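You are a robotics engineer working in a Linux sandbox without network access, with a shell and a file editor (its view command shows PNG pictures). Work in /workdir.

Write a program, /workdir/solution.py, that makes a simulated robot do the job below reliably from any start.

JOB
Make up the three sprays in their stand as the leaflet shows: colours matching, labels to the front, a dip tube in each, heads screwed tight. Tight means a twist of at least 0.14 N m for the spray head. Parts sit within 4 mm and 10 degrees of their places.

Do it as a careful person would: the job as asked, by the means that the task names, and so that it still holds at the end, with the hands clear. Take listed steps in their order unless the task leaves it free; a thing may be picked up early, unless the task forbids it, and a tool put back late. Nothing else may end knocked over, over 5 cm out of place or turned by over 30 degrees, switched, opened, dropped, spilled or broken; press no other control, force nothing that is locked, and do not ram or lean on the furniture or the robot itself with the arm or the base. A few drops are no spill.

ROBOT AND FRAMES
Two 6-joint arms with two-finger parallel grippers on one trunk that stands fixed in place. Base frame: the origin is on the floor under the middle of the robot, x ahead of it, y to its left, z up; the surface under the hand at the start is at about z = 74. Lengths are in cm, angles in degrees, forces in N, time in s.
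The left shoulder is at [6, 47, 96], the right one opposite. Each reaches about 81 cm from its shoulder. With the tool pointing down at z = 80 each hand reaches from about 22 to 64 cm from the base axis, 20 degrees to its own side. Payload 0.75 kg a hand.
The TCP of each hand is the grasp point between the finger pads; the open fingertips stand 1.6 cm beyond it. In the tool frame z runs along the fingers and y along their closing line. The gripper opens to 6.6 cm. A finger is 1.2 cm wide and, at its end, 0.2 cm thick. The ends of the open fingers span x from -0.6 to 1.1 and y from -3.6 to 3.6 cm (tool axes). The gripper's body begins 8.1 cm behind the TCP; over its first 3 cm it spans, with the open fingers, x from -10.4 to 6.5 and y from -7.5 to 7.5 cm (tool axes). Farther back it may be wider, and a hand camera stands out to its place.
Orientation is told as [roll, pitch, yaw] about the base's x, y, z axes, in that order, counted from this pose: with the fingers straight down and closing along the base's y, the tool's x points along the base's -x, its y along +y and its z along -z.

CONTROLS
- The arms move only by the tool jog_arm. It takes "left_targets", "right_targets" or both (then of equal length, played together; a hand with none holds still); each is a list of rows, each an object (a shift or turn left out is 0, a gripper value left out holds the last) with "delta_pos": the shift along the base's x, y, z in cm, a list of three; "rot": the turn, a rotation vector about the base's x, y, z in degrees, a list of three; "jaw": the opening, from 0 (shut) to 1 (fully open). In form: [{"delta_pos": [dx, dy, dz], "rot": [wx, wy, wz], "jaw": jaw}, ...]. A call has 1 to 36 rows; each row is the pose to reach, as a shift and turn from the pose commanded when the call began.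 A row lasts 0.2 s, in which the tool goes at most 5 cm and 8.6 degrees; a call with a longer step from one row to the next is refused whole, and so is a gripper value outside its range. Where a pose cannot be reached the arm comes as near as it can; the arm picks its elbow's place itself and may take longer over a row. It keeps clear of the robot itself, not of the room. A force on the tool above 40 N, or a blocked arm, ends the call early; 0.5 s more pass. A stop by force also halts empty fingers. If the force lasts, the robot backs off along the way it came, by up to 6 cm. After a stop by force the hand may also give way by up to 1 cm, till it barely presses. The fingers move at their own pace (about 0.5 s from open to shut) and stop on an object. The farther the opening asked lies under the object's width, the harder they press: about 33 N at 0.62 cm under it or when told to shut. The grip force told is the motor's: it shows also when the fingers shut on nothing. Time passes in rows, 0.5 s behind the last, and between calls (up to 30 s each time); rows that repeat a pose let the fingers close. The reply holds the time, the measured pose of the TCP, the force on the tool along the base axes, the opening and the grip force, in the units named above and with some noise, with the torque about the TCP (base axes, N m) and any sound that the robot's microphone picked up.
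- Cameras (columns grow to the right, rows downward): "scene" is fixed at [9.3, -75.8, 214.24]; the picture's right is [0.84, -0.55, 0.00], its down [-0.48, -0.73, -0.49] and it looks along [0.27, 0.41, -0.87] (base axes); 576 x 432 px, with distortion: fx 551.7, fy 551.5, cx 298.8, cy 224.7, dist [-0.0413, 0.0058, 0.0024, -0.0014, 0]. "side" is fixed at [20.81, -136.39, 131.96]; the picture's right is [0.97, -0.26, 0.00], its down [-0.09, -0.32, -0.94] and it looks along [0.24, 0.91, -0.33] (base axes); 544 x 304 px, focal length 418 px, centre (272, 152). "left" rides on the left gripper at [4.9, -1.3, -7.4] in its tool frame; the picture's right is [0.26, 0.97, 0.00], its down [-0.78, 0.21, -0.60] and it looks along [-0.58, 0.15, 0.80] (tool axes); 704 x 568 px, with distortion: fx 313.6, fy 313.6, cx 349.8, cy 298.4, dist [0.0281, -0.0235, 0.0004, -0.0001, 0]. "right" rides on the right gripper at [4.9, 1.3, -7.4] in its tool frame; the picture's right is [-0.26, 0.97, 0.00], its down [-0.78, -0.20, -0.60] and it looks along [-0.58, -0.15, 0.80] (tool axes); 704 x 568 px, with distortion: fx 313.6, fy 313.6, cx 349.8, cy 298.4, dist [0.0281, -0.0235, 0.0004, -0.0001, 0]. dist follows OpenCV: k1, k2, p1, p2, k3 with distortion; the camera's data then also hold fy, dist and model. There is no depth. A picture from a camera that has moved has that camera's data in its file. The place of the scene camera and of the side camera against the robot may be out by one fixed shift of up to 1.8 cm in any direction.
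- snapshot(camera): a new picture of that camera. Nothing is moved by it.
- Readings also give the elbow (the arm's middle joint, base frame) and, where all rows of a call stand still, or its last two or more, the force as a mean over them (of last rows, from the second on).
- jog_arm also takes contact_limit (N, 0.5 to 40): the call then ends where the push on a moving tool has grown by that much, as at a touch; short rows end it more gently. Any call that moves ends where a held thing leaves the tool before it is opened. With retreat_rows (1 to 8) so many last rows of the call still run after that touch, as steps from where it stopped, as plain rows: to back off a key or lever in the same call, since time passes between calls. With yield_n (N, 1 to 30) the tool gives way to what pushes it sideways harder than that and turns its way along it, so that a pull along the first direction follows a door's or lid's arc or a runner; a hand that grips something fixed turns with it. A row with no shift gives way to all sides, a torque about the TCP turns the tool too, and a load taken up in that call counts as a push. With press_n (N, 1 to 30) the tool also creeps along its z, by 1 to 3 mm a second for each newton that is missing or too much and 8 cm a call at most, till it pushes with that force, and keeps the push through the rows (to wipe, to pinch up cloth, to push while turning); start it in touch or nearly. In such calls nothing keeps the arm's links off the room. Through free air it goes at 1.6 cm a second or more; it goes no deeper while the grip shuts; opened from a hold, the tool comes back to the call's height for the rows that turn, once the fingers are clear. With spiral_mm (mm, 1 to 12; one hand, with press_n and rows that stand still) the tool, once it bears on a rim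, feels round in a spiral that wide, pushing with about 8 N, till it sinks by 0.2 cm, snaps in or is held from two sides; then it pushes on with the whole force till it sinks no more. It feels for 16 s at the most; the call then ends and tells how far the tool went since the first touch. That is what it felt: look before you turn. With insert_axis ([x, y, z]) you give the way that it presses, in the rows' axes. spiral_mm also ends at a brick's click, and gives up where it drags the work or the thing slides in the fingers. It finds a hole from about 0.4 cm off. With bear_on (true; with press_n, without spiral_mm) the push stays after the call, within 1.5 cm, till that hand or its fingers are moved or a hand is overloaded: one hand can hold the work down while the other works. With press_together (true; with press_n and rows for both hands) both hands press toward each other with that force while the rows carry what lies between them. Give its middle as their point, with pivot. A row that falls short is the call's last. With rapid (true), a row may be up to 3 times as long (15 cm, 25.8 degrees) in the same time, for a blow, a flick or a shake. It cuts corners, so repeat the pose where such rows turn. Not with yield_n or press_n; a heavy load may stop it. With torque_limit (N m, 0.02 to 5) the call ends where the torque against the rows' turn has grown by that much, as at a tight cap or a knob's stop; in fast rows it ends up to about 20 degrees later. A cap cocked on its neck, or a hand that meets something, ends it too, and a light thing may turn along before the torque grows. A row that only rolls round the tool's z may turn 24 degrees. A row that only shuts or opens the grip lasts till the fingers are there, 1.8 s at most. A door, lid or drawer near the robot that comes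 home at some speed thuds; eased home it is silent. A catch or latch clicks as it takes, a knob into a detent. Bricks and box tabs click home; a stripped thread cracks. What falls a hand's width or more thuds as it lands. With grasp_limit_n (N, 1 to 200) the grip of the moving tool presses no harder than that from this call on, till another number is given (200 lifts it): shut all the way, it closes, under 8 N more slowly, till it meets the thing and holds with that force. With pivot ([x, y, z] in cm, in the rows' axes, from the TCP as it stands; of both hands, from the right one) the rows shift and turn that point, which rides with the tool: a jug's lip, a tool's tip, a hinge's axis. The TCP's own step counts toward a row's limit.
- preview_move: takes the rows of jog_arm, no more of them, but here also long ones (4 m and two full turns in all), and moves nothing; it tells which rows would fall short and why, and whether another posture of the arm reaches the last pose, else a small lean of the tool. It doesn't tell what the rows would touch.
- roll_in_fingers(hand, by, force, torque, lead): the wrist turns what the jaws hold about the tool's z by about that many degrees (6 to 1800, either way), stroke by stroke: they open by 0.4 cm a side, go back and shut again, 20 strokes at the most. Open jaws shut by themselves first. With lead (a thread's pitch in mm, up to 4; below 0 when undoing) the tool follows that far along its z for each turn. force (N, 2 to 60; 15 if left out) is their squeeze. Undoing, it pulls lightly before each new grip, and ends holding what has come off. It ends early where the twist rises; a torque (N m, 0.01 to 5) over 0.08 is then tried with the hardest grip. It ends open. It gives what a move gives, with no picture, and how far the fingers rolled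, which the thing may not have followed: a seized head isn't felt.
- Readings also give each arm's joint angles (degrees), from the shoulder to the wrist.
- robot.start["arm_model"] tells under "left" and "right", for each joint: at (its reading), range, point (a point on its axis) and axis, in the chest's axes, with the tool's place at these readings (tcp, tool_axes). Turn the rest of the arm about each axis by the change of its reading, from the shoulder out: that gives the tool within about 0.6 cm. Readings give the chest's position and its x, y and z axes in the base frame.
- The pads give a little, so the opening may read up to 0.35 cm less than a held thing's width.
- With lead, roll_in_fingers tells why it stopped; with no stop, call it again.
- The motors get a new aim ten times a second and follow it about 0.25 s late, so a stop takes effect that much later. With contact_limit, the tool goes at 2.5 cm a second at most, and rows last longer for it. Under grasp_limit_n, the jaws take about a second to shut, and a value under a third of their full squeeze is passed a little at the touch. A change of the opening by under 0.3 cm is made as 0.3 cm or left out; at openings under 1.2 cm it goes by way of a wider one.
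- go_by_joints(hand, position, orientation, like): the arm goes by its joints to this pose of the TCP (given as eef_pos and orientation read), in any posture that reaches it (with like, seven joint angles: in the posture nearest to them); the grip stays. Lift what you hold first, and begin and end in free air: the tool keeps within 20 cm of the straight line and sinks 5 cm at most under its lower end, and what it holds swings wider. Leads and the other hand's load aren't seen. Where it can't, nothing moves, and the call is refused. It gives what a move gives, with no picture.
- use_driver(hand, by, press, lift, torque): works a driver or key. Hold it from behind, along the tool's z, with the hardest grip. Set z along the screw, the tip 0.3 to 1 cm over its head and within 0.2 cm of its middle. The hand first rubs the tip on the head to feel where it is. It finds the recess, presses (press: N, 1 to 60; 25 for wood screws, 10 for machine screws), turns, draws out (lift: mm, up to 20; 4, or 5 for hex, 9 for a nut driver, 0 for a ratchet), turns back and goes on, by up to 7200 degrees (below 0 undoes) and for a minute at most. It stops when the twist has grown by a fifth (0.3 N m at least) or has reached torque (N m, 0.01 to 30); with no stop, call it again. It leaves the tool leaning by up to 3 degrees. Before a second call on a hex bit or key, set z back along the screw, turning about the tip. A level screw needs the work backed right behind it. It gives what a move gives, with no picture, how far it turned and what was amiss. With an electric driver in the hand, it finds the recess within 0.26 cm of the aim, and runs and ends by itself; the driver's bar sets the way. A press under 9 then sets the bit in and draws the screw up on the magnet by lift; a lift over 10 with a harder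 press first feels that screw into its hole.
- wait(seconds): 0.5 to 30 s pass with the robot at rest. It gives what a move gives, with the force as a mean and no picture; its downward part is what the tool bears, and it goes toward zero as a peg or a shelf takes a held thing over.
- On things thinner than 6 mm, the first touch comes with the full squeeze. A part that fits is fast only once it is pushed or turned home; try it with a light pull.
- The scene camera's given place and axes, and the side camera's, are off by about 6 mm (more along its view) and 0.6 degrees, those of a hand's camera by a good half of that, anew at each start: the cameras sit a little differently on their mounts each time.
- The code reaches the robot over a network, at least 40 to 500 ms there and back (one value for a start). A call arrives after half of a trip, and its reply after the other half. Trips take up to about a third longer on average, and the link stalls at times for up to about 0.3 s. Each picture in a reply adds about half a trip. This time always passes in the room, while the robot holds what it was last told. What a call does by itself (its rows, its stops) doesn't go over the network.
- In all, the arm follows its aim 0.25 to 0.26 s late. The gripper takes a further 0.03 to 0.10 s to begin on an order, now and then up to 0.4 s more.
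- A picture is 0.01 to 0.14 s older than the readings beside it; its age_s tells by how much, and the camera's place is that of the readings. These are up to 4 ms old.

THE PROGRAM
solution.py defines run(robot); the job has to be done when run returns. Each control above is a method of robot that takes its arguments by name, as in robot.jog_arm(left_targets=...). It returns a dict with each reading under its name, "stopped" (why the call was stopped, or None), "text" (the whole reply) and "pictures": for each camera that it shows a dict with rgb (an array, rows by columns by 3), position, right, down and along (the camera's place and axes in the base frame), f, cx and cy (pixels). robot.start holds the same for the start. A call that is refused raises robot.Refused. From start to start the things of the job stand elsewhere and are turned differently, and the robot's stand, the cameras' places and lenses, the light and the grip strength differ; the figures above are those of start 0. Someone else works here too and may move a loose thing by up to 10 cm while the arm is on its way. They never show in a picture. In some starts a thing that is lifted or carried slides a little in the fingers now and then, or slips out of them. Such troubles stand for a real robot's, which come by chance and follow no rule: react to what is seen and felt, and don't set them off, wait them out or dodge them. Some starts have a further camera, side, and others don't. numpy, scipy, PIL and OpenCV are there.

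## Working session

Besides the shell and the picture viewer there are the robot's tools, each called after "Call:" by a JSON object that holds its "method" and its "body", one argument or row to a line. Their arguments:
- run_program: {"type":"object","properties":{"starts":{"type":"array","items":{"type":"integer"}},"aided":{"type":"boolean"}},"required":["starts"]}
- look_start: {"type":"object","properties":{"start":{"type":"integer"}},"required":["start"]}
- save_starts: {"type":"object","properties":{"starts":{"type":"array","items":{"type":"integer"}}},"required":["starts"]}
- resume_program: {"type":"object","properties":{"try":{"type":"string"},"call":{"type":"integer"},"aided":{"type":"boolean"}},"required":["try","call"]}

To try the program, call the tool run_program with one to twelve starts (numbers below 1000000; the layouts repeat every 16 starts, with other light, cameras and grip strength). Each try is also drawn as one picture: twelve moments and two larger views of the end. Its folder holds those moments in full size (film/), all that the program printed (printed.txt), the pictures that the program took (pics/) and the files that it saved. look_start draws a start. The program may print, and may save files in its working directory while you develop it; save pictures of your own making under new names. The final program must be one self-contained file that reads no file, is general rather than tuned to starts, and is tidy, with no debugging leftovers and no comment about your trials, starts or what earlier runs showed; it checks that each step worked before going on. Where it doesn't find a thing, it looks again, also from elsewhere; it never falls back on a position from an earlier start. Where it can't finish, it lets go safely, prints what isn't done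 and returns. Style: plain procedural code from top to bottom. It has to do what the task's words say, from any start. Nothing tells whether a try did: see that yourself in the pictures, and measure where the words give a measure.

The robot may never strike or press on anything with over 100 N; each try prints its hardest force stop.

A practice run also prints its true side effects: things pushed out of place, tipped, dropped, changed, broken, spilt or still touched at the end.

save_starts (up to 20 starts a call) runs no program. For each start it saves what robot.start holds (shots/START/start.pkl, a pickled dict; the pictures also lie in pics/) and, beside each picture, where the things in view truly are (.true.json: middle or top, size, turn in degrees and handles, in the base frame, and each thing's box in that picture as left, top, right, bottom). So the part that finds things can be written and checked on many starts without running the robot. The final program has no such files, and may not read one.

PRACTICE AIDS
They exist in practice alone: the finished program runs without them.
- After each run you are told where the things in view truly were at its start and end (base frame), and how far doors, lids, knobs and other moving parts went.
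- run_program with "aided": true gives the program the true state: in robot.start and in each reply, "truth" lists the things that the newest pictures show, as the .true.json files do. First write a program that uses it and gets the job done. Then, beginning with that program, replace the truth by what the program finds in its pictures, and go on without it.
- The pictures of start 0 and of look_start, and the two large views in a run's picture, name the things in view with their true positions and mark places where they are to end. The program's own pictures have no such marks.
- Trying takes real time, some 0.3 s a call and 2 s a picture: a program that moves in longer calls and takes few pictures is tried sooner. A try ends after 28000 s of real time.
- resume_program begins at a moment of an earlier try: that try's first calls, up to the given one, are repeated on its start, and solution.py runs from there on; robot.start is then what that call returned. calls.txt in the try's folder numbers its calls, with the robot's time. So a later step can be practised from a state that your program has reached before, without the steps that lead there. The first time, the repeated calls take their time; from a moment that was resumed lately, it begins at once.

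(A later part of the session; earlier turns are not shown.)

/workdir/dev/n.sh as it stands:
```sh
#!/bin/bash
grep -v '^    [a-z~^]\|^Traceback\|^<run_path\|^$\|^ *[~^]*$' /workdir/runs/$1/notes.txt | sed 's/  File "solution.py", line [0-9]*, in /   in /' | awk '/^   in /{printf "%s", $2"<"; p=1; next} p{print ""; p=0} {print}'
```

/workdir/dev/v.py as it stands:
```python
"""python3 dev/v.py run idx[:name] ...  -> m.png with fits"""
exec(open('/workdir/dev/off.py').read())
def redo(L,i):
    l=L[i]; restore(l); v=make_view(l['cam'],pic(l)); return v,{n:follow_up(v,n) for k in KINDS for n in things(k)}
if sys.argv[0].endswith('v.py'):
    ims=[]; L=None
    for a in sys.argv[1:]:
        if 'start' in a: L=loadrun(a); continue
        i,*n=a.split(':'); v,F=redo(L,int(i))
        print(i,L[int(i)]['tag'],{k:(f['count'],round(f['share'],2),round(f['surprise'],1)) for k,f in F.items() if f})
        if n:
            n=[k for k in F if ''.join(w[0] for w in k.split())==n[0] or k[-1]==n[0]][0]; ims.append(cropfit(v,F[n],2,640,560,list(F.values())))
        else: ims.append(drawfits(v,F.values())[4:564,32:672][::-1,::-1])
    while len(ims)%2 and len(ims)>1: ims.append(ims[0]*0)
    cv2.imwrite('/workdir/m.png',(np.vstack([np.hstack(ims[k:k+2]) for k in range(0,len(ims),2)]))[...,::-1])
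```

```bash
cd /workdir && for s in 55 56 57 58; do echo "=== $s"; dev/n.sh 017_start$s | grep -B14 -A12 TROUBLE | cut -c1-220; done
```

```text
=== 55
   #161 c644 r lower<place: s(62 1.00 0.6) bh(161 0.84 0.2) gh(68 0.96 0.8) ph(69 0.94 0.3)
   #162 c647 r aim<lower<place: s(60 1.00 1.1) bh(161 0.85 0.1) gh(68 0.97 0.7) ph(70 0.94 0.2)
   #163 c649 l aim<lower<place: s(102 0.95 1.3) bb(38 0.87 0.5) gb(14 1.00 0.4) bh(107 0.85 1.7) gh(51 0.93 0.4) ph(36 0.94 0.4) dt1(18 0.84 0.4)
   #164 c654 r aim<lower<place: s(61 1.00 0.5) bh(157 0.84 0.2) gh(78 0.95 0.6) ph(74 0.93 0.3)
   #165 c656 l aim<lower<place: s(102 0.98 0.5) bb(35 0.94 0.1) gb(13 1.00 0.3) bh(91 0.86 0.6) gh(47 0.97 0.3) ph(35 0.94 0.3)
   #166 c660 r lower<place: s(60 0.98 0.9) bh(156 0.86 0.3) gh(98 0.95 1.0) ph(81 0.82 0.3)
   #167 c662 l lower<place: s(102 0.98 0.5) bb(19 1.00 0.6) gb(13 1.00 0.1) bh(84 0.91 0.8) gh(42 0.99 0.3) ph(35 0.89 0.3)
c662 t862 lowered blue head [ 0.33  0.28 -0.04 -0.13  0.14  0.03]
        true [32.4, -0.8, 92.1] y-88.0 t0 z[88.6, 95.6] | est-true [0.09 0.24 0.02] y1.0 t0.2
c664 t866 stroke blue head 11 z 88.61 0.04 None
   #168 c670 r aim<grasp<tighten: s(88 0.78 0.6) bh(118 1.00 1.4) gh(40 0.86 0.4)
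   #169 c674 r aim<grasp<tighten: s(109 0.78 0.6) bh(158 0.82 0.9) gh(27 0.80 0.1)
c676 t887 stroke blue head 190 z 88.60 0.05 None
   #170 c682 r aim<grasp<tighten: s(72 0.74 0.7) bh(126 0.45 1.5) gh(30 0.83 0.8)
c682 t898 TROUBLE the blue head is not where it was
work<next_step<tighten<grasp<aim<
   #179 c713 l aim<grasp<tighten: s(71 0.94 0.5) bh(122 0.43 3.1) gh(29 0.82 0.4)
c713 t942 TROUBLE the blue head is not where it was
work<next_step<tighten<grasp<aim<
   #188 c743 l aim<grasp<tighten: s(66 0.94 0.3) bh(121 0.24 1.4) gh(22 0.84 0.2)
c743 t986 TROUBLE the blue head is not where it was
work<next_step<tighten<grasp<aim<
   #197 c773 l aim<grasp<tighten: s(75 0.92 0.3) bh(133 0.56 2.8) gh(26 0.76 0.7)
   #198 c776 l aim<grasp<tighten: s(63 1.00 0.9) bh(122 0.61 2.0) gh(26 0.79 0.3)
   #199 c779 l aim<grasp<tighten: s(69 1.00 0.8) bh(166 0.53 2.5) gh(29 0.77 0.5)
   #200 c782 l aim<grasp<tighten: s(67 1.00 0.7) bh(119 0.61 1.0) gh(33 0.82 0.3)
c788 t1053 stroke blue head 490 z 88.91 0.03 None
   #201 c794 l aim<grasp<tighten: s(227 0.76 0.3) bh(98 0.99 2.1)
   #202 c798 l aim<grasp<tighten: s(240 0.93 0.6) bh(141 0.92 1.6)
   #203 c801 l aim<grasp<tighten: s(223 0.95 1.2) bh(144 0.88 1.0) gh(13 1.00 0.8)
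c803 t1076 stroke blue head 672 z 87.99 0.04 None
c805 t1078 TROUBLE the way is out of the left arm's reach
next_step<tighten<twist<release<slide<follow<
   #212 c834 r aim<grasp<tighten: s(71 1.00 0.2) bh(122 1.00 2.5) gh(68 0.88 0.5)
   #213 c838 r aim<grasp<tighten: s(87 0.90 0.9) bh(163 0.89 1.4) gh(88 0.89 1.3)
c840 t1126 STOP stopped in row 26 (right hand): the torque grew by the amount asked; the commanded pose is now the measured one
c840 t1136 stroke blue head 751 z 87.94 0.27 stopped in row 26 (right hand): the torque grew by the amount asked; t
   #214 c845 r twist<tighten: s(106 0.64 0.5) bh(120 1.00 1.2) gh(63 0.84 1.0)
c845 t1140 placed blue head [ 0.3   0.49 -1.14 -0.01  0.01  0.05] True False False
        true [32.4, -0.8, 91.3] y-93.0 t0 z[87.8, 94.8] | est-true [0.18 0.14 0.07] y0.5 t0.4
=== 56
c312 t507 placed dip tube 1 [ 0.03 -0.05 -0.5   0.08 -0.04  0.  ]
        true [48.4, -16.9, 83.4] y-62.0 t0 z[76.2, 90.6] | est-true [-0.52 -0.3  -0.08] y60.5 t0.2
c312 t507 carry dip tube 2 left tube to blue bottle [0. 0.] cost 7.1 tilt -15
   #87 c316 l aim<grasp<pick: dt2(71 0.92 0.3) dt3(85 0.92 0.3)
   #88 c321 l aim<grasp<pick: dt2(99 0.86 0.8) dt3(132 0.69 0.6)
   #89 c324 l aim<grasp<pick: dt2(96 0.90 1.1) dt3(123 0.74 0.3)
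   #90 c328 l pick: dt2(101 0.89 1.6) dt3(80 0.97 0.8)
   #91 c331 l lower<place: s(152 0.74 0.5) bb(39 0.97 0.3) bh(16 0.97 0.1) gh(26 0.94 0.2) ph(20 0.67 0.1) dt2(99 0.96 0.6)
   #92 c333 l aim<lower<place: s(152 0.72 0.3) bb(40 0.95 0.2) bh(16 0.97 0.0) gh(26 0.98 0.1) ph(20 0.67 0.1) dt2(99 0.96 0.1)
   #93 c337 l aim<lower<place: s(154 0.71 0.8) bb(36 1.00 0.5) bh(15 0.97 0.3) gh(27 0.94 0.2) ph(18 0.71 0.2) dt2(99 0.96 0.1)
c340 t551 STOP stopped in row 1 (left hand): the held thing left the tool; the commanded pose is now the measured one
   #94 c342 l lower<place: s(159 0.72 1.0) bb(52 0.90 0.4) dt2(32 0.88 0.9)
c342 t553 lowered dip tube 2 [-0.33 -0.07 -0.14 -0.17 -0.08  0.39]
        true [32.8, -0.9, 83.4] y70.0 t0 z[76.2, 90.6] | est-true [-0.55  0.13  0.34] y-116.5 t0.1
c342 t553 TROUBLE the dip tube 2 did not go into its seat
work<next_step<carry<place<lower<
c370 t598 carry dip tube 2 right tube to green bottle [0. 0.] cost 0.6 tilt -8
   #103 c373 r aim<grasp<pick: s(250 0.98 0.9) bb(50 0.86 0.3) gb(74 0.93 0.5) dt2(44 0.95 0.5) dt3(39 0.58 0.1)
   #104 c376 r aim<grasp<pick: s(259 0.99 0.8) bb(71 0.76 0.3) gb(58 0.91 0.3) dt2(54 0.96 0.5) dt3(48 0.40 0.1)
   #105 c380 r pick: s(266 0.95 0.5) bb(21 0.76 0.2) gb(41 0.98 0.1) pb(19 1.00 0.3) dt2(84 0.98 0.6)
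   #106 c383 r lower<place: s(247 0.95 0.7) bb(38 0.97 0.3) gb(23 1.00 0.3) pb(21 0.90 0.2) dt1(33 1.00 0.6) dt2(85 0.99 0.2)
   #107 c386 r aim<lower<place: s(252 0.94 0.4) bb(38 0.97 0.2) gb(23 1.00 0.2) pb(21 0.90 0.1) dt1(33 1.00 0.2) dt2(84 0.99 0.2)
   #108 c388 l aim<lower<place: s(107 0.86 1.0) bb(78 0.69 0.8) gb(39 1.00 0.5) pb(28 1.00 0.3) bh(35 0.78 0.2) gh(9 0.80 0.1) ph(15 0.97 0.2) dt1(17 0.45 0.3) dt2(60 0.21 0.4)
   #109 c391 r aim<lower<place: s(249 0.95 0.9) bb(44 0.93 1.0) gb(25 0.96 0.5) pb(19 0.89 0.6) dt1(35 1.00 0.6) dt2(84 0.99 0.1)
   #110 c393 l aim<lower<place: s(107 0.89 0.4) bb(78 0.69 0.3) gb(39 1.00 0.3) pb(28 1.00 0.2) bh(35 0.78 0.1) gh(9 0.71 0.1) ph(15 0.97 0.1) dt1(17 0.45 0.3) dt2(67 0.19 0.8)
   #111 c398 r lower<place: s(391 0.96 1.2) bb(61 0.93 0.4) gb(68 0.90 1.1) pb(41 0.93 0.3) dt1(17 0.79 0.1) dt2(13 0.96 0.1)
   #112 c400 l lower<place: s(106 0.85 0.3) bb(79 0.72 0.3) gb(29 0.90 0.8) pb(28 1.00 0.2) bh(35 0.78 0.1) gh(9 0.80 0.1) ph(15 0.97 0.1) dt1(17 0.45 0.3) dt2(12 0.91 0.4)
--
        true [40.0, -8.1, 91.3] y-48.0 t0 z[87.8, 94.8] | est-true [-0.48 -0.28  0.09] y-0.4 t0.4
c606 t1015 carry blue head right head to blue bottle [0. 0.] cost 0.4 tilt 0
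   #160 c609 r aim<grasp<pick: bh(151 0.96 0.9)
   #161 c612 r aim<grasp<pick: bh(203 0.72 0.5)
   #162 c616 r pick: bh(183 0.83 1.8)
   #163 c619 r lower<place: s(62 0.98 0.5) bh(155 0.70 0.8) gh(68 0.94 0.5) ph(69 0.86 0.2)
   #164 c622 r aim<lower<place: s(62 0.98 0.1) bh(155 0.69 0.1) gh(68 0.90 0.2) ph(69 0.88 0.2)
   #165 c624 l aim<lower<place: s(96 0.93 0.4) bb(68 0.74 0.3) gb(25 1.00 0.7) pb(19 0.95 0.7) bh(126 0.82 1.2) gh(83 0.86 0.3) ph(55 0.92 0.7) dt3(18 0.67 0.3)
   #166 c628 r aim<lower<place: s(60 1.00 1.1) bh(152 0.72 0.4) gh(75 0.96 0.6) ph(73 0.88 0.2)
   #167 c630 l aim<lower<place: s(97 0.94 0.5) bb(66 0.76 0.1) gb(25 1.00 0.5) pb(18 0.94 0.2) bh(119 0.76 0.4) gh(83 0.84 0.2) ph(55 0.92 0.4)
   #168 c634 r lower<place: s(57 1.00 1.1) bh(155 0.75 0.4) gh(84 0.93 0.2) ph(75 0.76 0.2)
   #169 c636 l lower<place: s(98 0.94 0.4) bb(59 0.76 0.4) gb(25 1.00 0.2) pb(18 0.94 0.3) bh(114 0.91 0.8) gh(83 0.84 0.3) ph(55 0.90 0.5)
c636 t1061 lowered blue head [ 1.87 -0.16  0.26 -0.1   0.29  0.85]
        true [32.1, -0.1, 92.9] y-41.0 t2 z[89.3, 96.4] | est-true [-0.37 -0.07  0.06] y-1.3 t2.0
c637 t1063 TROUBLE the blue head did not go into its seat
work<next_step<carry<place<lower<
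c665 t1116 carry blue head right head to blue bottle [0. 0.] cost 0.0 tilt 0
   #178 c668 r lower<place: s(59 0.98 0.3) bh(151 0.78 0.6) gh(67 0.93 0.6) ph(73 0.83 0.4)
   #179 c671 r aim<lower<place: s(59 0.98 0.2) bh(152 0.79 0.1) gh(67 0.90 0.3) ph(72 0.85 0.2)
   #180 c673 l aim<lower<place: s(85 0.96 0.6) bb(50 0.96 0.5) pb(13 1.00 0.3) bh(125 0.82 1.1) gh(68 0.95 0.7) ph(50 0.91 0.5) dt3(20 0.86 0.3)
   #181 c677 r aim<lower<place: s(60 1.00 0.6) bh(147 0.83 0.3) gh(72 0.97 0.7) ph(77 0.78 0.4)
   #182 c679 l aim<lower<place: s(84 0.94 0.4) bb(52 0.96 0.2) pb(13 1.00 0.1) bh(105 0.84 0.7) gh(68 0.94 0.4) ph(50 0.91 0.3)
   #183 c683 r lower<place: s(58 1.00 1.5) bh(146 0.82 0.6) gh(91 0.91 0.6) ph(74 0.73 0.2)
   #184 c685 l lower<place: s(83 0.96 0.4) bb(40 1.00 0.5) pb(13 1.00 0.2) bh(106 0.82 0.7) gh(68 0.90 0.4) ph(50 0.93 0.4)
c685 t1144 lowered blue head [ 0.47 -0.34  0.04 -0.03  0.14  0.09]
        true [32.2, -0.1, 92.1] y-42.0 t0 z[88.6, 95.6] | est-true [-0.43 -0.07  0.08] y-0.6 t0.6
c687 t1152 stroke blue head 60 z 88.66 0.05 None
=== 57
   #45 c190 r aim<grasp<pull<draw_stand_closer: s(205 0.85 1.5)
c192 t279 pulled [-1.68  1.88  0.  ] [0.1, -20.0, 0.0] 4.97 None
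c193 t281 pulled [-0.32  0.15  0.  ] [1.2, -23.6, 2.5] 4.97 None
   #46 c199 r pull<draw_stand_closer: s(282 0.82 1.5) gb(26 1.00 0.8) dt1(88 0.86 0.3) dt3(42 1.00 0.3)
c199 t288 carry blue bottle right bottle to stand [-11.2   0. ] cost 0.0 tilt 0
   #47 c202 r aim<grasp<pick: s(67 0.96 0.5) bb(62 0.98 0.3) pb(81 0.84 0.5) bh(37 1.00 0.5) gh(109 1.00 0.4) ph(60 0.99 0.3)
   #48 c207 r aim<grasp<pick: s(43 0.58 0.4) bb(90 0.97 0.6) pb(73 0.82 0.7) gh(117 0.99 0.5) ph(56 0.97 0.2)
   #49 c212 r aim<grasp<pick: s(55 0.65 0.4) bb(84 0.99 0.5) pb(73 0.84 0.4) gh(125 1.00 0.3) ph(62 0.98 0.4)
   #50 c217 r aim<grasp<pick: s(46 0.67 0.6) bb(92 0.92 0.5) pb(72 0.82 0.2) gh(120 0.99 0.3) ph(60 0.97 0.1)
   #51 c221 r aim<grasp<pick: s(48 0.58 0.4) bb(89 0.96 0.3) pb(72 0.82 0.4) gh(125 0.99 0.2) ph(61 0.97 0.2)
   #52 c225 r pick: s(58 0.97 0.0) bb(67 0.72 2.2) pb(38 0.71 0.2) bh(46 0.99 0.3) gh(119 1.00 0.3) ph(77 0.99 0.3)
   #53 c228 r lower<place: s(130 0.88 0.7) bb(64 0.86 1.0) pb(55 1.00 0.5)
   #54 c230 r aim<lower<place: s(134 0.87 0.3) bb(61 0.85 0.3) pb(55 1.00 0.2)
   #55 c235 r aim<lower<place: s(141 0.88 1.0) bb(59 0.83 0.2) pb(57 1.00 0.2)
c237 t335 TROUBLE the blue bottle did not go into its seat
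work<next_step<carry<place<lower<
c264 t375 carry blue bottle right bottle to stand [-11.2   0. ] cost 0.0 tilt 0
   #64 c267 r lower<place: s(134 0.89 0.5) bb(63 0.83 0.3) pb(57 1.00 0.4)
   #65 c270 r aim<lower<place: s(134 0.89 0.3) bb(59 0.88 0.1) pb(57 1.00 0.3)
   #66 c272 l aim<lower<place: s(158 0.75 1.4) bb(67 0.87 1.6) pb(46 0.96 0.2) bh(16 0.90 0.4) gh(58 0.91 0.5) ph(35 0.94 0.3)
   #67 c276 r aim<lower<place: s(156 0.87 0.5) bb(72 0.69 1.0) pb(62 1.00 0.2)
   #68 c278 l aim<lower<place: s(153 0.75 0.5) bb(72 0.76 0.6) pb(46 0.96 0.3) bh(16 0.79 0.1) gh(58 0.91 0.4) ph(35 0.94 0.1)
   #69 c281 r aim<lower<place: s(165 0.88 1.0) bb(71 0.65 0.3) pb(61 1.00 0.4)
   #70 c283 l aim<lower<place: s(150 0.73 0.4) bb(70 0.76 0.5) pb(46 0.96 0.3) bh(16 0.83 0.1) gh(58 0.91 0.3) ph(35 0.94 0.1)
   #71 c288 r lower<place: s(189 0.86 0.7) bb(71 0.62 0.3) pb(62 1.00 0.3)
   #72 c290 l lower<place: s(146 0.78 0.7) bb(36 0.86 0.7) pb(46 0.96 0.7) bh(17 0.84 0.2) gh(58 0.91 0.9) ph(35 0.93 0.6)
c290 t405 lowered blue bottle [-0.74  0.65  0.2  -0.13 -0.22  0.  ]
--
   #75 c303 r aim<grasp<pull<draw_stand_closer: s(217 0.78 0.5)
   #76 c306 r aim<grasp<pull<draw_stand_closer: s(204 0.67 0.7)
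c308 t430 pulled [-0.02 -0.14  0.  ] [10.9, 17.1, -10.9] 4.97 None
   #77 c314 r pull<draw_stand_closer: s(243 0.77 0.7) bb(40 0.97 1.1)
c314 t438 pull right 2 3 [ 40.18 -13.57] to [ 39.13 -10.66] yaw 133 cost 3.5 left 0.0 tilt 0
   #78 c317 r aim<grasp<pull<draw_stand_closer: s(222 0.79 0.4)
   #79 c320 r aim<grasp<pull<draw_stand_closer: s(202 0.81 0.8)
c322 t449 pulled [-0.8   1.47  0.  ] [-5.2, -22.5, -2.1] 4.97 None
c323 t451 pulled [-0.84  0.49  0.  ] [-0.4, -25.9, 1.4] 4.93 None
c324 t454 pulled [ 0.73 -0.92  0.  ] [4.8, -4.5, -14.1] 4.93 None
c325 t455 pulled [ 0.85 -0.76  0.  ] [6.7, 17.1, -11.5] 4.93 None
   #80 c331 r pull<draw_stand_closer: s(250 0.86 0.9) bb(47 0.89 0.6) gb(33 1.00 0.6) dt1(38 0.97 0.3) dt2(20 0.97 0.0) dt3(56 0.88 0.2)
c331 t463 carry green bottle left bottle to None [ 28. -14.] cost 11.0 tilt 45
   #81 c335 l aim<grasp<pick: s(114 0.68 0.5) bb(29 0.79 0.6) gb(71 0.00 0.0) gh(23 0.71 0.4) ph(12 0.75 0.1) dt1(34 0.11 0.1) dt2(56 0.00 0.1) dt3(37 0.05 0.1)
c335 t474 TROUBLE the green bottle is not where it was
work<next_step<carry<pick<grasp<aim<
c362 t509 carry green bottle left bottle to None [ 28. -18.] cost 11.1 tilt 45
   #90 c366 l aim<grasp<pick: s(93 0.72 0.5) bb(16 1.00 0.3) gb(66 0.88 0.7) gh(23 0.76 0.2) ph(11 0.64 0.1) dt1(35 0.06 0.0) dt2(51 0.08 0.1) dt3(41 0.00 0.0)
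   #91 c369 l aim<grasp<pick: s(108 0.87 0.4) bb(16 1.00 0.1) gb(80 0.84 0.7) gh(24 0.77 0.1) ph(12 0.58 0.1) dt1(37 0.20 0.1) dt2(47 0.04 0.0) dt3(41 0.18 0.1)
   #92 c374 l aim<grasp<pick: s(70 0.47 0.3) bb(18 0.94 0.6) gb(65 0.72 0.7) gh(22 0.85 0.3) dt1(37 0.00 0.0) dt2(47 0.00 0.0) dt3(45 0.04 0.2)
   #93 c378 l pick: bb(18 1.00 0.2) gb(26 0.08 0.1)
   #94 c381 l lower<place: s(48 0.96 0.9) gb(33 0.79 1.5) pb(85 0.85 0.5)
   #95 c383 l aim<lower<place: s(48 0.96 0.2) gb(32 0.78 0.4) pb(86 0.85 0.1)
   #96 c386 l aim<lower<place: s(47 0.96 0.6) gb(31 0.77 0.2) pb(91 0.81 1.2)
   #97 c390 l lower<place: s(43 1.00 0.7) gb(31 0.77 0.2) pb(80 0.90 0.9)
c390 t552 lowered green bottle [-0.16  0.23  0.02  0.11  0.04 -0.36]
        true [27.9, -18.0, 81.2] y166.0 t3 z[73.9, 88.5] | est-true [-0.05 -0.02 -0.46] y-1.0 t0.3
=== 58
        true [41.7, -8.7, 91.3] y-46.0 t0 z[87.8, 94.8] | est-true [ 0.48 -0.18  0.09] y0.1 t0.6
c728 t958 carry blue head right head to blue bottle [0. 0.] cost 0.0 tilt 0
   #184 c731 r aim<grasp<pick: bh(145 0.94 1.2)
   #185 c735 r aim<grasp<pick: bh(200 0.85 1.2)
   #186 c739 r pick: bh(179 0.91 0.5)
   #187 c742 r lower<place: s(56 0.98 0.3) bh(158 0.84 0.5) gh(58 0.95 0.3) ph(63 0.94 0.3)
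   #188 c745 r aim<lower<place: s(53 0.98 0.2) bh(159 0.83 0.1) gh(57 0.91 0.2) ph(67 0.91 0.2)
   #189 c747 l aim<lower<place: s(94 0.97 0.5) bb(65 0.75 0.5) gb(17 1.00 0.5) pb(19 0.95 0.5) bh(130 0.86 1.0) gh(86 0.82 0.4) ph(42 0.80 0.4) dt1(20 0.62 0.1)
   #190 c750 r aim<lower<place: s(59 1.00 1.3) bh(153 0.86 0.2) gh(78 0.90 0.8) ph(69 0.85 0.4)
   #191 c752 l aim<lower<place: s(95 0.96 0.3) bb(63 0.76 0.3) gb(18 1.00 0.5) pb(19 0.95 0.2) bh(115 0.90 0.7) gh(86 0.83 0.3) ph(42 0.78 0.3)
   #192 c756 r lower<place: s(58 0.98 0.8) bh(158 0.84 0.2) gh(90 0.88 0.7) ph(70 0.89 0.4)
   #193 c758 l lower<place: s(95 0.93 0.2) bb(56 0.73 1.8) gb(18 1.00 0.4) pb(19 0.95 0.2) bh(112 0.89 0.8) gh(86 0.82 0.3) ph(42 0.77 0.4)
c758 t994 lowered blue head [ 1.53 -0.32 -0.04 -0.16  0.36  0.8 ]
        true [34.1, -0.6, 92.8] y-42.0 t1 z[89.3, 96.3] | est-true [ 0.44 -0.13  0.08] y-0.5 t1.5
c759 t995 TROUBLE the blue head did not go into its seat
work<next_step<carry<place<lower<
c787 t1040 carry blue head right head to blue bottle [0. 0.] cost 0.0 tilt 0
   #202 c790 r lower<place: s(61 0.98 0.6) bb(12 1.00 0.3) bh(164 0.85 0.5) gh(58 0.93 0.3) ph(66 0.86 0.3)
   #203 c793 r aim<lower<place: s(61 0.98 0.1) bb(12 0.92 0.1) bh(153 0.85 0.2) gh(58 0.95 0.2) ph(66 0.86 0.2)
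   #204 c795 l aim<lower<place: s(96 0.94 0.2) bb(65 0.75 0.6) gb(17 1.00 0.4) pb(19 1.00 0.6) bh(128 0.85 0.7) gh(83 0.81 0.5) ph(48 0.83 0.4) dt1(21 0.65 0.1)
   #205 c800 r aim<lower<place: s(58 0.98 0.7) bh(153 0.83 0.1) gh(78 0.82 0.4) ph(69 0.88 0.4)
   #206 c802 l aim<lower<place: s(96 0.95 0.6) bb(65 0.75 0.3) gb(17 1.00 0.1) pb(19 1.00 0.2) bh(114 0.85 0.9) gh(84 0.81 0.2) ph(48 0.83 0.2)
   #207 c805 r aim<lower<place: s(59 0.98 0.4) bh(153 0.85 0.2) gh(83 0.83 0.4) ph(69 0.82 0.3)
   #208 c807 l aim<lower<place: s(95 0.96 0.5) bb(65 0.75 0.2) gb(17 1.00 0.1) pb(19 1.00 0.1) bh(118 0.88 0.5) gh(84 0.82 0.2) ph(48 0.83 0.1)
   #209 c811 r lower<place: s(59 0.98 0.3) bh(155 0.84 0.5) gh(93 0.89 0.7) ph(75 0.88 0.4)
   #210 c813 l lower<place: s(95 0.96 0.4) bb(53 0.74 0.6) gb(17 1.00 0.2) pb(19 1.00 0.2) bh(111 0.89 0.8) gh(84 0.82 0.2) ph(48 0.83 0.2)
c813 t1065 lowered blue head [ 0.63 -0.08 -0.03 -0.06  0.15  0.12]
```

```bash
cd /workdir && cat src/p1_geom.py src/p3_world.py
```

```text
"""Make up three sprays in their stand: bottles first, then dip tubes, then spray heads.

Lengths are in cm and angles in degrees. A pose is a 4 x 4 matrix.
"""
import heapq
import itertools
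import math

import cv2
import numpy as np
from numpy.linalg import inv, norm
from scipy import ndimage
from scipy.spatial import ConvexHull
from scipy.spatial.distance import cdist

# ---------------------------------------------------------------- geometry

TABLE = 74.0
HANDS = ("left", "right")
OTHER = {"left": "right", "right": "left"}
SHOULDER = {"left": np.array([6.0, 47.0, 96.0]), "right": np.array([6.0, -47.0, 96.0])}
MIRROR = {"left": np.array([-1.0, 1, 1, -1, 1, -1]), "right": np.ones(6)}
UPPER_ARM, FOREARM, WRIST = math.hypot(30, 6), 30.0, 20.0
CRANK = math.degrees(math.atan2(6, 30))
JOINT_LOW = np.array([-150.0, -70, CRANK + 18, -165, 18, -170])
JOINT_HIGH = np.array([150.0, 68, 160, 165, 123, 170])
DOWN = np.diag([-1.0, 1, -1, 1])
FLANGE = np.array([[0.0, 0, 1, WRIST], [0, 1, 0, 0], [-1, 0, 0, 0], [0, 0, 0, 1]])
EYE = np.eye(4)


def shift(x=0.0, y=0.0, z=0.0):
    pose = np.eye(4)
    pose[:3, 3] = x, y, z
    return pose


def turn(axis, angle):
    """A turn about axis 0, 1 or 2; for an array of angles, an array of poses."""
    angle = np.radians(angle)
    pose = np.zeros(np.shape(angle) + (4, 4))
    i, j = (axis + 1) % 3, (axis + 2) % 3
    pose[..., axis, axis] = pose[..., 3, 3] = 1
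    pose[..., i, i] = pose[..., j, j] = np.cos(angle)
    pose[..., j, i] = np.sin(angle)
    pose[..., i, j] = -pose[..., j, i]
    return pose


def nudge(step):
    """The pose for a rotation vector followed by a shift (six numbers)."""
    pose = shift(*step[3:])
    pose[:3, :3] = cv2.Rodrigues(np.radians(np.asarray(step[:3], float)))[0]
    return pose


def rotation_vector(rotation):
    sines = np.array([rotation[2, 1] - rotation[1, 2], rotation[0, 2] - rotation[2, 0], rotation[1, 0] - rotation[0, 1]])
    if np.trace(rotation) > 2.99:
        return np.degrees(sines / 2)
    return np.degrees(cv2.Rodrigues(np.ascontiguousarray(rotation))[0][:, 0])


def difference(first, second):
    """The nudge that takes the first pose to the second, in the first one's axes."""
    pose = inv(first) @ second
    return np.r_[rotation_vector(pose[:3, :3]), pose[:3, 3]]


def adjoint(pose):
    """Takes a small nudge in the axes of pose to the axes that pose is given in."""
    rotation, out = pose[:3, :3], np.zeros((6, 6))
    out[:3, :3] = out[3:, 3:] = rotation
    out[3:, :3] = np.cross(pose[:3, 3], rotation.T).T * np.pi / 180
    return out


def apply(pose, points):
    return np.asarray(points, float) @ pose[:3, :3].T + pose[:3, 3]


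def wrap(angle):
    return (angle + 180) % 360 - 180


def flat(points):
    """Places on the table as complex numbers."""
    return points[..., 0] + 1j * points[..., 1]


def heading(vector):
    return np.degrees(np.arctan2(vector[..., 1], vector[..., 0]))


def lean(vector):
    """The angle between a unit vector and straight up."""
    return np.degrees(np.arccos(np.clip(vector[..., 2], -1, 1)))


def ramp(x, zero, one):
    return np.clip((x - zero) / (one - zero), 0, 1)


def arm_frames(hand, joints):
    """The frames of the six joints and of the tool, for one posture or an array of them."""
    q = np.moveaxis(np.asarray(joints) * MIRROR[hand], -1, 0)
    frames = [shift(*SHOULDER[hand]) @ turn(2, q[0])]
    for step in (turn(1, q[1]), shift(6, 0, 30) @ turn(1, q[2] - 90), shift(20) @ turn(0, q[3]),
                 shift(10) @ turn(1, q[4]), turn(0, q[5]), FLANGE):
        frames.append(frames[-1] @ step)
    return frames


def forward(hand, joints):
    return arm_frames(hand, joints)[-1]


def inverse(hand, pose):
    """The joint angles that put the tool at a pose or an array of poses; NaN where it is too far."""
    wrist = pose[..., :3, 3] - WRIST * pose[..., :3, 2] - SHOULDER[hand]
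    span = norm(wrist, axis=-1)
    span = np.where((span > 10) & (span < UPPER_ARM + FOREARM), span, np.nan)
    inner = np.arccos((UPPER_ARM ** 2 + span ** 2 - FOREARM ** 2) / (2 * UPPER_ARM * span))
    q1 = heading(wrist)
    q2 = np.degrees(np.arccos(wrist[..., 2] / span) - inner) - CRANK
    q3 = np.degrees(np.arccos((span ** 2 - UPPER_ARM ** 2 - FOREARM ** 2) / (2 * UPPER_ARM * FOREARM))) + CRANK
    rest = turn(1, 90 - q2 - q3) @ turn(2, -q1) @ pose @ inv(FLANGE)
    bends = (np.arctan2(rest[..., 1, 0], -rest[..., 2, 0]), np.arccos(np.clip(rest[..., 0, 0], -1, 1)),
             np.arctan2(rest[..., 0, 1], rest[..., 0, 2]))
    return np.stack([q1, q2, q3, *np.degrees(bends)], -1) * MIRROR[hand]


# ---------------------------------------------------------------- world model
# Every node (arm, hand, camera, thing) has a pose in its parent and six error terms in one
# covariance matrix, so that a picture corrects the things and the arms together.

nodes = {}
state = {}
JOINT_DOUBT = (0.8, 0.6, 0.6, 3.0, 1.8, 3.2)
HAND_DOUBT = np.array([0.3, 0.3, 0.3, 0.1, 0.1, 0.12])


class Trouble(Exception):
    """A step did not work; the job looks again and goes on."""


def add_node(name, parent, pose, doubt, **more):
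    if name not in nodes:
        nodes[name] = {"slot": slice(len(state["cov"]), len(state["cov"]) + 6)}
        state["cov"] = np.pad(state["cov"], (0, 6))
    nodes[name].update(more)
    reset_node(name, parent, pose, doubt)


def reset_node(name, parent, pose, doubt):
    slot = nodes[name]["slot"]
    nodes[name].update(parent=parent, pose=pose)
    state["cov"][slot] = state["cov"][:, slot] = 0
    add_doubt(name, doubt)


def add_doubt(name, doubt):
    slot = nodes[name]["slot"]
    state["cov"][slot, slot] += np.diag(np.square(doubt))


def world(name):
    return EYE if name is None else world(nodes[name]["parent"]) @ nodes[name]["pose"]


def lineage(name):
    return [] if name is None else [name] + lineage(nodes[name]["parent"])


def sensitivity(name, frame):
    """How the error terms move a node, as a nudge in the axes of frame."""
    out = np.zeros((6, len(state["cov"])))
    for link in lineage(name):
        node = nodes[link]
        if "offset" in node:
            frames = arm_frames(node["hand"], joints(node["hand"]) + node["offset"])
            axes = [adjoint(inv(frame) @ joint)[:, axis] for joint, axis in zip(frames, (2, 1, 1, 0, 1, 0))]
            out[:, node["slot"]] = np.array(axes).T * MIRROR[node["hand"]]
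        else:
            out[:, node["slot"]] = adjoint(inv(frame) @ world(link))
    return out


def relative_sensitivity(name, base):
    frame = world(name)
    return sensitivity(name, frame) - sensitivity(base, frame)


def correct(sense, prior, step, posterior):
    """Spread a measured step, whose covariance went from prior to posterior, over all nodes."""
    gain = state["cov"] @ sense.T @ inv(prior)
    change = gain @ step
    cov = state["cov"] - gain @ (prior - posterior) @ gain.T
    state["cov"] = (cov + cov.T) / 2
    for node in nodes.values():
        if "offset" in node:
            node["offset"] = node["offset"] + change[node["slot"]]
            node["pose"] = forward(node["hand"], joints(node["hand"]) + node["offset"])
        else:
            node["pose"] = node["pose"] @ nudge(change[node["slot"]])


def constrain(name, base, pose, doubt):
    """Tell the model that a node lies at pose in base, give or take doubt."""
    sense = relative_sensitivity(name, base)
    prior = sense @ state["cov"] @ sense.T + 1e-8 * np.eye(6)
    gain = prior @ inv(prior + np.diag(np.square(doubt)))
    correct(sense, prior, gain @ difference(inv(world(base)) @ world(name), pose), prior - gain @ prior)


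def reparent(name, parent):
    """Hand a node over to another parent, keeping its place and what is known of it."""
    mix = np.eye(len(state["cov"]))
    mix[nodes[name]["slot"]] = relative_sensitivity(name, parent)
    state["cov"] = mix @ state["cov"] @ mix.T
    nodes[name].update(pose=inv(world(parent)) @ world(name), parent=parent)


def remember():
    return {name: dict(node) for name, node in nodes.items()}, state["cov"].copy(), state["reading"]


def recall(memory):
    nodes.update({name: dict(node) for name, node in memory[0].items()})
    state.update(cov=memory[1].copy(), reading=memory[2])


def things(kind=None):
    """The things whose places are known."""
    return [name for name, node in nodes.items() if "kind" in node and kind in (None, node["kind"])
            and all(nodes[link].get("found", True) for link in lineage(name))]


def family(name):
    return [other for other in things() if name in lineage(other)]


def held(hand):
    return next((name for name in things() if nodes[name]["parent"] == hand), None)


def joints(hand):
    return np.array(state["reading"][hand + "_joint angles"])[[0, 1, 3, 4, 5, 6]]


def finger_gap(hand):
    return state["reading"][hand + "_finger_gap"]


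def take_reading(reply):
    """Follow the arms' readings; what was known of a hand's small errors fades as it moves."""
    state["reading"] = reply
    for hand in HANDS:
        arm, node = nodes[hand + " arm"], nodes[hand]
        pose = forward(hand, joints(hand) + arm["offset"])
        moved = difference(arm["pose"], pose)
        keep = math.exp(-norm(moved[:3]) / 150 - norm(moved[3:]) / 40)
        arm["pose"], node["pose"] = pose, nudge(keep * difference(EYE, node["pose"]))
        state["cov"][node["slot"]] *= keep
        state["cov"][:, node["slot"]] *= keep
        add_doubt(hand, HAND_DOUBT * math.sqrt(1 - keep ** 2))


def camera_pose(picture):
    pose = shift(*picture["position"])
    left, _, right = np.linalg.svd(np.array([picture["right"], picture["down"], picture["along"]]).T)
    pose[:3, :3] = left @ right
    return pose


def begin(robot):
    nodes.clear()
    state.update(robot=robot, reading=robot.start, cov=np.zeros((0, 0)), slack={hand: np.zeros(6) for hand in HANDS},
                 chance=np.random.default_rng(0), heights=np.zeros(CHART_SIZE), surveys=0)
    for hand in HANDS:
        pose = forward(hand, joints(hand))
        add_node(hand + " arm", None, pose, JOINT_DOUBT, hand=hand, offset=np.zeros(6))
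        add_node(hand, hand + " arm", EYE, HAND_DOUBT)
        add_node(hand + " camera", hand, inv(pose) @ camera_pose(robot.start["pictures"][hand]), (0.3,) * 6)
```

```bash
cd /workdir && cat src/p4_vision.py; python3 dev/v.py 017_start48 16 25 28 29
```

```text
# ---------------------------------------------------------------- fitting shapes to pictures

TABLE_COLOUR = np.array([207.0, 200.0, 175.0])


def make_view(hand, picture):
    """A picture without distortion, its colours balanced on the table top."""
    lens = np.array([[picture["f"], 0, picture["cx"]], [0, picture.get("fy", picture["f"]), picture["cy"]], [0, 0, 1]])
    rgb = picture["rgb"]
    maps = cv2.initUndistortRectifyMap(lens, np.array(picture.get("dist", [0.0] * 5)), None, lens, rgb.shape[1::-1], cv2.CV_32FC1)
    rgb = cv2.remap(rgb, *maps, cv2.INTER_CUBIC, borderMode=cv2.BORDER_REPLICATE)
    view = {"hand": hand, "camera": hand + " camera", "lens": lens, "reading": state["reading"], "image": rgb}
    pixels, seen = locate(view, box(np.arange(24, 60, 1.5), np.arange(-50, 42, 1.5), [TABLE]))
    colours = sample(cv2.blur(rgb, (3, 3)), pixels[seen]) + 1.0
    colours = colours[colours[:, 1] > 90]
    tints, node = np.log(colours / colours[:, 1:2] / TABLE_COLOUR * 200), nodes[view["camera"]]
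    if "tints" not in node:
        node["tints"] = tints[colours[:, 1] >= np.median(colours[:, 1])]
    beige = norm(tints - np.median(node["tints"], 0), axis=1) < 0.05
    node["tints"] = np.vstack([node["tints"], tints[beige & (colours.max(1) < 245)]])[-5000:]
    level = np.percentile(colours[beige, 1], 65) if beige.sum() > 15 else 200
    image = rgb * np.float32(200 / level / np.exp(np.median(node["tints"], 0)))
    view["image"] = cv2.GaussianBlur(np.where(rgb > 250, image.max(-1, keepdims=True), image), (0, 0), 0.7)
    return view


def project(view, points):
    return points[:, :2] / points[:, 2:] * np.diag(view["lens"])[:2] + view["lens"][:2, 2]


def in_picture(view, pixels, border=5):
    return ((pixels > border) & (pixels < np.array(view["image"].shape[1::-1]) - 1 - border)).all(1)


def locate(view, points):
    """The pixels of points of the base frame, and which of them lie in the picture."""
    points = apply(inv(world(view["camera"])), points)
    pixels = project(view, np.c_[points[:, :2], np.maximum(points[:, 2], 1)])
    return pixels, (points[:, 2] > 1) & in_picture(view, pixels)


def sample(image, pixels):
    return np.stack([ndimage.map_coordinates(image[..., k], [pixels[..., 1], pixels[..., 0]], order=1, mode="nearest")
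                     for k in range(3)], -1)


def likeness(paint, colours):
    """How much each colour looks like the paint, from 0 to 1."""
    red, green, blue = np.moveaxis(colours, -1, 0) / (colours.max(-1) + 12)
    cool = blue - red
    if paint == "green":
        return ramp(green - np.maximum(red, 1.03 * blue), 0.06, 0.2)
    if paint == "blue":
        return ramp(cool + 0.1 * ramp(colours[..., 2], 130, 170), 0.33, 0.5) * ramp(blue - green, 0.03, 0.12)
    if paint == "pink":
        return ramp(red - green, 0.12, 0.25) * ramp(blue - green, -0.02, 0.05)
    if paint == "grey":
        return ramp(cool, -0.07, 0.02) * ramp(cool, 0.5, 0.35) * ramp(abs(2 * green - red - blue), 0.3, 0.18) * ramp(colours[..., 0], 190, 160)
    if paint == "table":
        return ramp(cool, -0.06, -0.1) * ramp(cool, -0.27, -0.22) * ramp(abs(green - red + 0.03), 0.08, 0.05) * ramp(colours[..., 1], 70, 100)
    if paint == "table or wood":
        return ramp(cool, -0.06, -0.1) * ramp(green - blue, 0, 0.05) * ramp(red - green, -0.05, 0) * ramp(colours[..., 0], 60, 90)
    if paint == "white":
        return ramp(cool, -0.13, -0.08) * ramp(cool, 0.13, 0.07) * ramp(abs(green - red), 0.12, 0.07) * ramp(colours[..., 1], 70, 110)
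    return ramp(colours.max(-1), 105, 75) * ramp(np.ptp(colours, axis=-1), 30, 15)


def strength(paint, colours):
    """A measure that falls where the paint ends."""
    if paint == "white":
        return -400 * np.ptp(colours, axis=-1) / (colours.max(-1) + 12) - 80 * ramp(colours.max(-1), 110, 50)
    return colours @ {"green": (-0.5, 1, -0.5), "blue": (-1, 0, 1), "pink": (0.5, -1, 0.5), "grey": (-1, 0, 0), "black": (0, -1, 0)}[paint]


def silhouette(view, piece, pose):
    """The corners of a part's outline in the picture: their numbers and their pixels."""
    points = apply(pose, piece["points"])
    ahead = np.flatnonzero(points[:, 2] > 0.8)
    if len(ahead) < 3:
        return None
    pixels = project(view, points[ahead])
    order = cv2.convexHull(pixels.astype(np.float32), returnPoints=False)[:, 0]
    return (ahead[order], pixels[order]) if len(order) > 2 else None


def depth_inside(polygon, pixels):
    sides = np.roll(polygon, -1, 0) - polygon
    normals = np.c_[sides[:, 1], -sides[:, 0]] / (norm(sides, axis=1)[:, None] + 1e-9)
    return -(pixels @ normals.T - (normals * polygon).sum(1)).max(1)


def entry_depth(piece, pose, rays):
    normals = piece["planes"][:, :3] @ pose[:3, :3].T
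    slopes = rays @ normals.T
    return np.where(slopes < -1e-9, (normals @ pose[:3, 3] - piece["planes"][:, 3]) / np.minimum(slopes, -1e-9), -np.inf).max(1)


def screens(view, without=()):
    """Every part that may hide something in this view, with its pose in the camera and its silhouette."""
    to_camera = inv(world(view["camera"]))
    shapes = [(nodes[name]["parts"], name) for name in things() if name not in without]
    shapes += [(finger_shape(finger_gap(hand)), hand) for hand in HANDS if hand not in without]
    placed = [(piece, to_camera @ world(name)) for parts, name in shapes for piece in parts]
    placed += [(PALM, to_camera @ world(OTHER[view["hand"]])), (DECK, to_camera)]
    return [(piece, pose, shape[1]) for piece, pose in placed if (shape := silhouette(view, piece, pose))]


def outline(view, parts, pose, others, margin=3.0, spacing=4.0):
    """Points along the visible outline of a shape: part, point, pixel and outward normal of each."""
    shapes = [silhouette(view, piece, pose) for piece in parts]
    rows = [np.zeros((0, 8))]
    for k, (piece, shape) in enumerate(zip(parts, shapes)):
        if shape and piece["paint"]:
            corners, pixels = piece["points"][shape[0]], shape[1]
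            sides = np.roll(pixels, -1, 0) - pixels
            lengths = norm(sides, axis=1) + 1e-9
            ends = np.cumsum(lengths)
            along = np.arange(spacing / 2, min(ends[-1], 20000), spacing)
            first = np.searchsorted(ends, along)
            second = (first + 1) % len(pixels)
            share = (1 - (ends[first] - along) / lengths[first])[:, None]
            depths = apply(pose, corners)[:, 2:]
            deep_share = share * depths[first] / (share * depths[first] + (1 - share) * depths[second])
            rows.append(np.c_[np.full(len(along), k), corners[first] + deep_share * (corners[second] - corners[first]),
                              pixels[first] + share * sides[first], (sides[:, ::-1] * (1, -1) / lengths[:, None])[first]])
    rows = np.vstack(rows)
    rows = rows[in_picture(view, rows[:, 4:6])]
    owner, points, pixels, normals = rows[:, 0].astype(int), rows[:, 1:4], rows[:, 4:6], rows[:, 6:]
    paints = np.array([str(piece["paint"]) for piece in parts])[owner]
    in_camera = apply(pose, points)
    # A bottle's wall doesn't show its paint where the label is, nor where it is seen at a grazing angle.
    on_label = (abs(points - (0, 0, 6)) < (2.5, 9, 2.9)).all(1)
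    grazed = (points[:, 2] < 8.5) & (abs(in_camera @ pose[:3, 2]) > 0.97 * norm(in_camera, axis=1))
    shown = ~(np.array([piece.get("labelled", False) for piece in parts])[owner] & (on_label | grazed))
    covers = [(piece, pose, shape[1], k, 1.5, 0) for k, (piece, shape) in enumerate(zip(parts, shapes)) if shape]
    for piece, place, polygon, k, step, slack in covers + [(*other, -1, 0, margin) for other in others]:
        near = shown & (owner != k) & ((pixels > polygon.min(0) - 20) & (pixels < polygon.max(0) + 20)).all(1)
        if near.any():
            near[near] = depth_inside(polygon, (pixels + step * normals)[near]) > -slack
            behind = entry_depth(piece, place, in_camera[near] / in_camera[near, 2:]) > in_camera[near, 2] - 0.05
            shown[near] = behind & (paints[near] != piece["paint"])
    in_camera = in_camera[shown]
    pull = np.c_[normals[shown], -(normals[shown] * in_camera[:, :2]).sum(1) / in_camera[:, 2]]
    pull = (pull * view["lens"][0, 0] / in_camera[:, 2:]) @ pose[:3, :3]
    return {"part": owner[shown], "paint": paints[shown], "pixel": pixels[shown], "normal": normals[shown],
            "slope": np.c_[np.cross(points[shown], pull) * np.pi / 180, pull]}


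def find_edges(view, marks, reach):
    """For each outline point, how far along its normal the paint ends, and how clearly."""
    steps = np.arange(-reach - 4, reach + 5.0)
    colours = sample(view["image"], marks["pixel"][:, None] + steps[:, None] * marks["normal"][:, None])
    offsets, weights = np.zeros((2, len(colours)))
    inner = np.arange(4, len(steps) - 4)
    for paint in set(marks["paint"]):
        chosen = marks["paint"] == paint
        like, level = likeness(paint, colours[chosen]), strength(paint, colours[chosen])
        if paint == "white":
            like = np.interp(level, (-85, -58, -28), (0, 0.4, 1.8))
        change = sum(like[:, inner - k] - like[:, inner + k] for k in (2, 3, 4)) / 3
        before, fall, after = (level[:, inner + k - 1] - level[:, inner + k + 1] for k in (-1, 0, 1))
        score = ramp(change, 0.2, 0.6) * ramp(fall, 3, 20) * (fall >= np.maximum(before, after))
        best = np.arange(len(score)), (score * (1 - 0.4 * (steps[inner] / reach) ** 2) * (1 + 0.002 * fall)).argmax(1)
        fine = 0.5 * (after - before)[best] / np.maximum((2 * fall - before - after)[best], 1e-6)
        offsets[chosen], weights[chosen] = steps[inner][best[1]] + np.clip(fine, -1, 1), score[best]
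    return offsets, weights


def fit(view, parts, expected, prior, others, reach=36):
    """Fit a shape's outline to the picture; expected is its pose in the camera, prior the covariance of that."""
    pose = expected
    slopes = outline(view, parts, pose, others)["slope"]
    if len(slopes) < 12:
        return None
    reach = min(reach, 5 + 2.5 * np.sqrt(np.percentile(((slopes @ prior) * slopes).sum(1), 80)))
    stiffness = inv(prior)
    for reach in [r for r in (36, 26, 18, 13, 9, 6) if r <= reach + 2] + [4, 3, 3]:
        marks = outline(view, parts, pose, others, 3 + reach / 3)
        offsets, weights = find_edges(view, marks, reach)
        slopes, step, scale = marks["slope"], np.zeros(6), max(0.8, reach / 3)
        pull = stiffness @ difference(expected, pose)
        for width, power in ((2, 1), (1, 1), (1, 2), (1, 2), (1, 2)):
            trust = weights / (1 + ((offsets - slopes @ step) / (scale * width)) ** 2) ** power / (2 * scale) ** 2
            information = slopes.T @ (slopes * trust[:, None]) + stiffness
            step = np.linalg.solve(information, slopes.T @ (trust * offsets) - pull)
        pose = pose @ nudge(step)
    good = (weights > 0.2) & (abs(offsets - slopes @ step) < 1.5)
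    step, missed = difference(expected, pose), np.where(marks["paint"] == "white", 0.5, 1)[~good].sum()
    return {"pose": pose, "step": step, "cov": inv(information), "count": len(good), "good": good.sum(), "missed": missed,
            "share": good.sum() / max(good.sum() + missed, 1), "surprise": math.sqrt(step @ stiffness @ step), "marks": marks, "hits": good}


16 pick {'stand': (136, np.float64(0.99), 0.6), 'blue bottle': (122, np.float64(0.67), 0.5), 'green bottle': (65, np.float64(0.8), 0.5), 'pink bottle': (42, np.float64(0.93), 1.1), 'dip tube 1': (86, np.float64(0.93), 0.5), 'dip tube 2': (46, np.float64(0.54), 0.5), 'dip tube 3': (28, np.float64(0.6), 0.4)}
25 lower<place {'stand': (186, np.float64(0.94), 0.9), 'blue bottle': (64, np.float64(0.77), 0.5), 'green bottle': (32, np.float64(1.0), 0.3), 'pink bottle': (38, np.float64(0.97), 0.4), 'dip tube 2': (41, np.float64(0.76), 0.6), 'dip tube 3': (75, np.float64(0.96), 0.8)}
28 lower<place {'stand': (187, np.float64(0.94), 0.6), 'blue bottle': (69, np.float64(0.83), 0.3), 'green bottle': (23, np.float64(1.0), 0.3), 'pink bottle': (39, np.float64(0.95), 0.2), 'dip tube 2': (26, np.float64(0.92), 0.3), 'dip tube 3': (86, np.float64(0.92), 0.8)}
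29 place {'stand': (156, np.float64(0.97), 0.5), 'blue bottle': (95, np.float64(0.82), 0.9), 'green bottle': (56, np.float64(1.0), 0.5), 'pink bottle': (68, np.float64(1.0), 2.4), 'dip tube 1': (32, np.float64(0.88), 0.3), 'dip tube 2': (54, np.float64(0.84), 1.2), 'dip tube 3': (56, np.float64(0.98), 0.7)}
```

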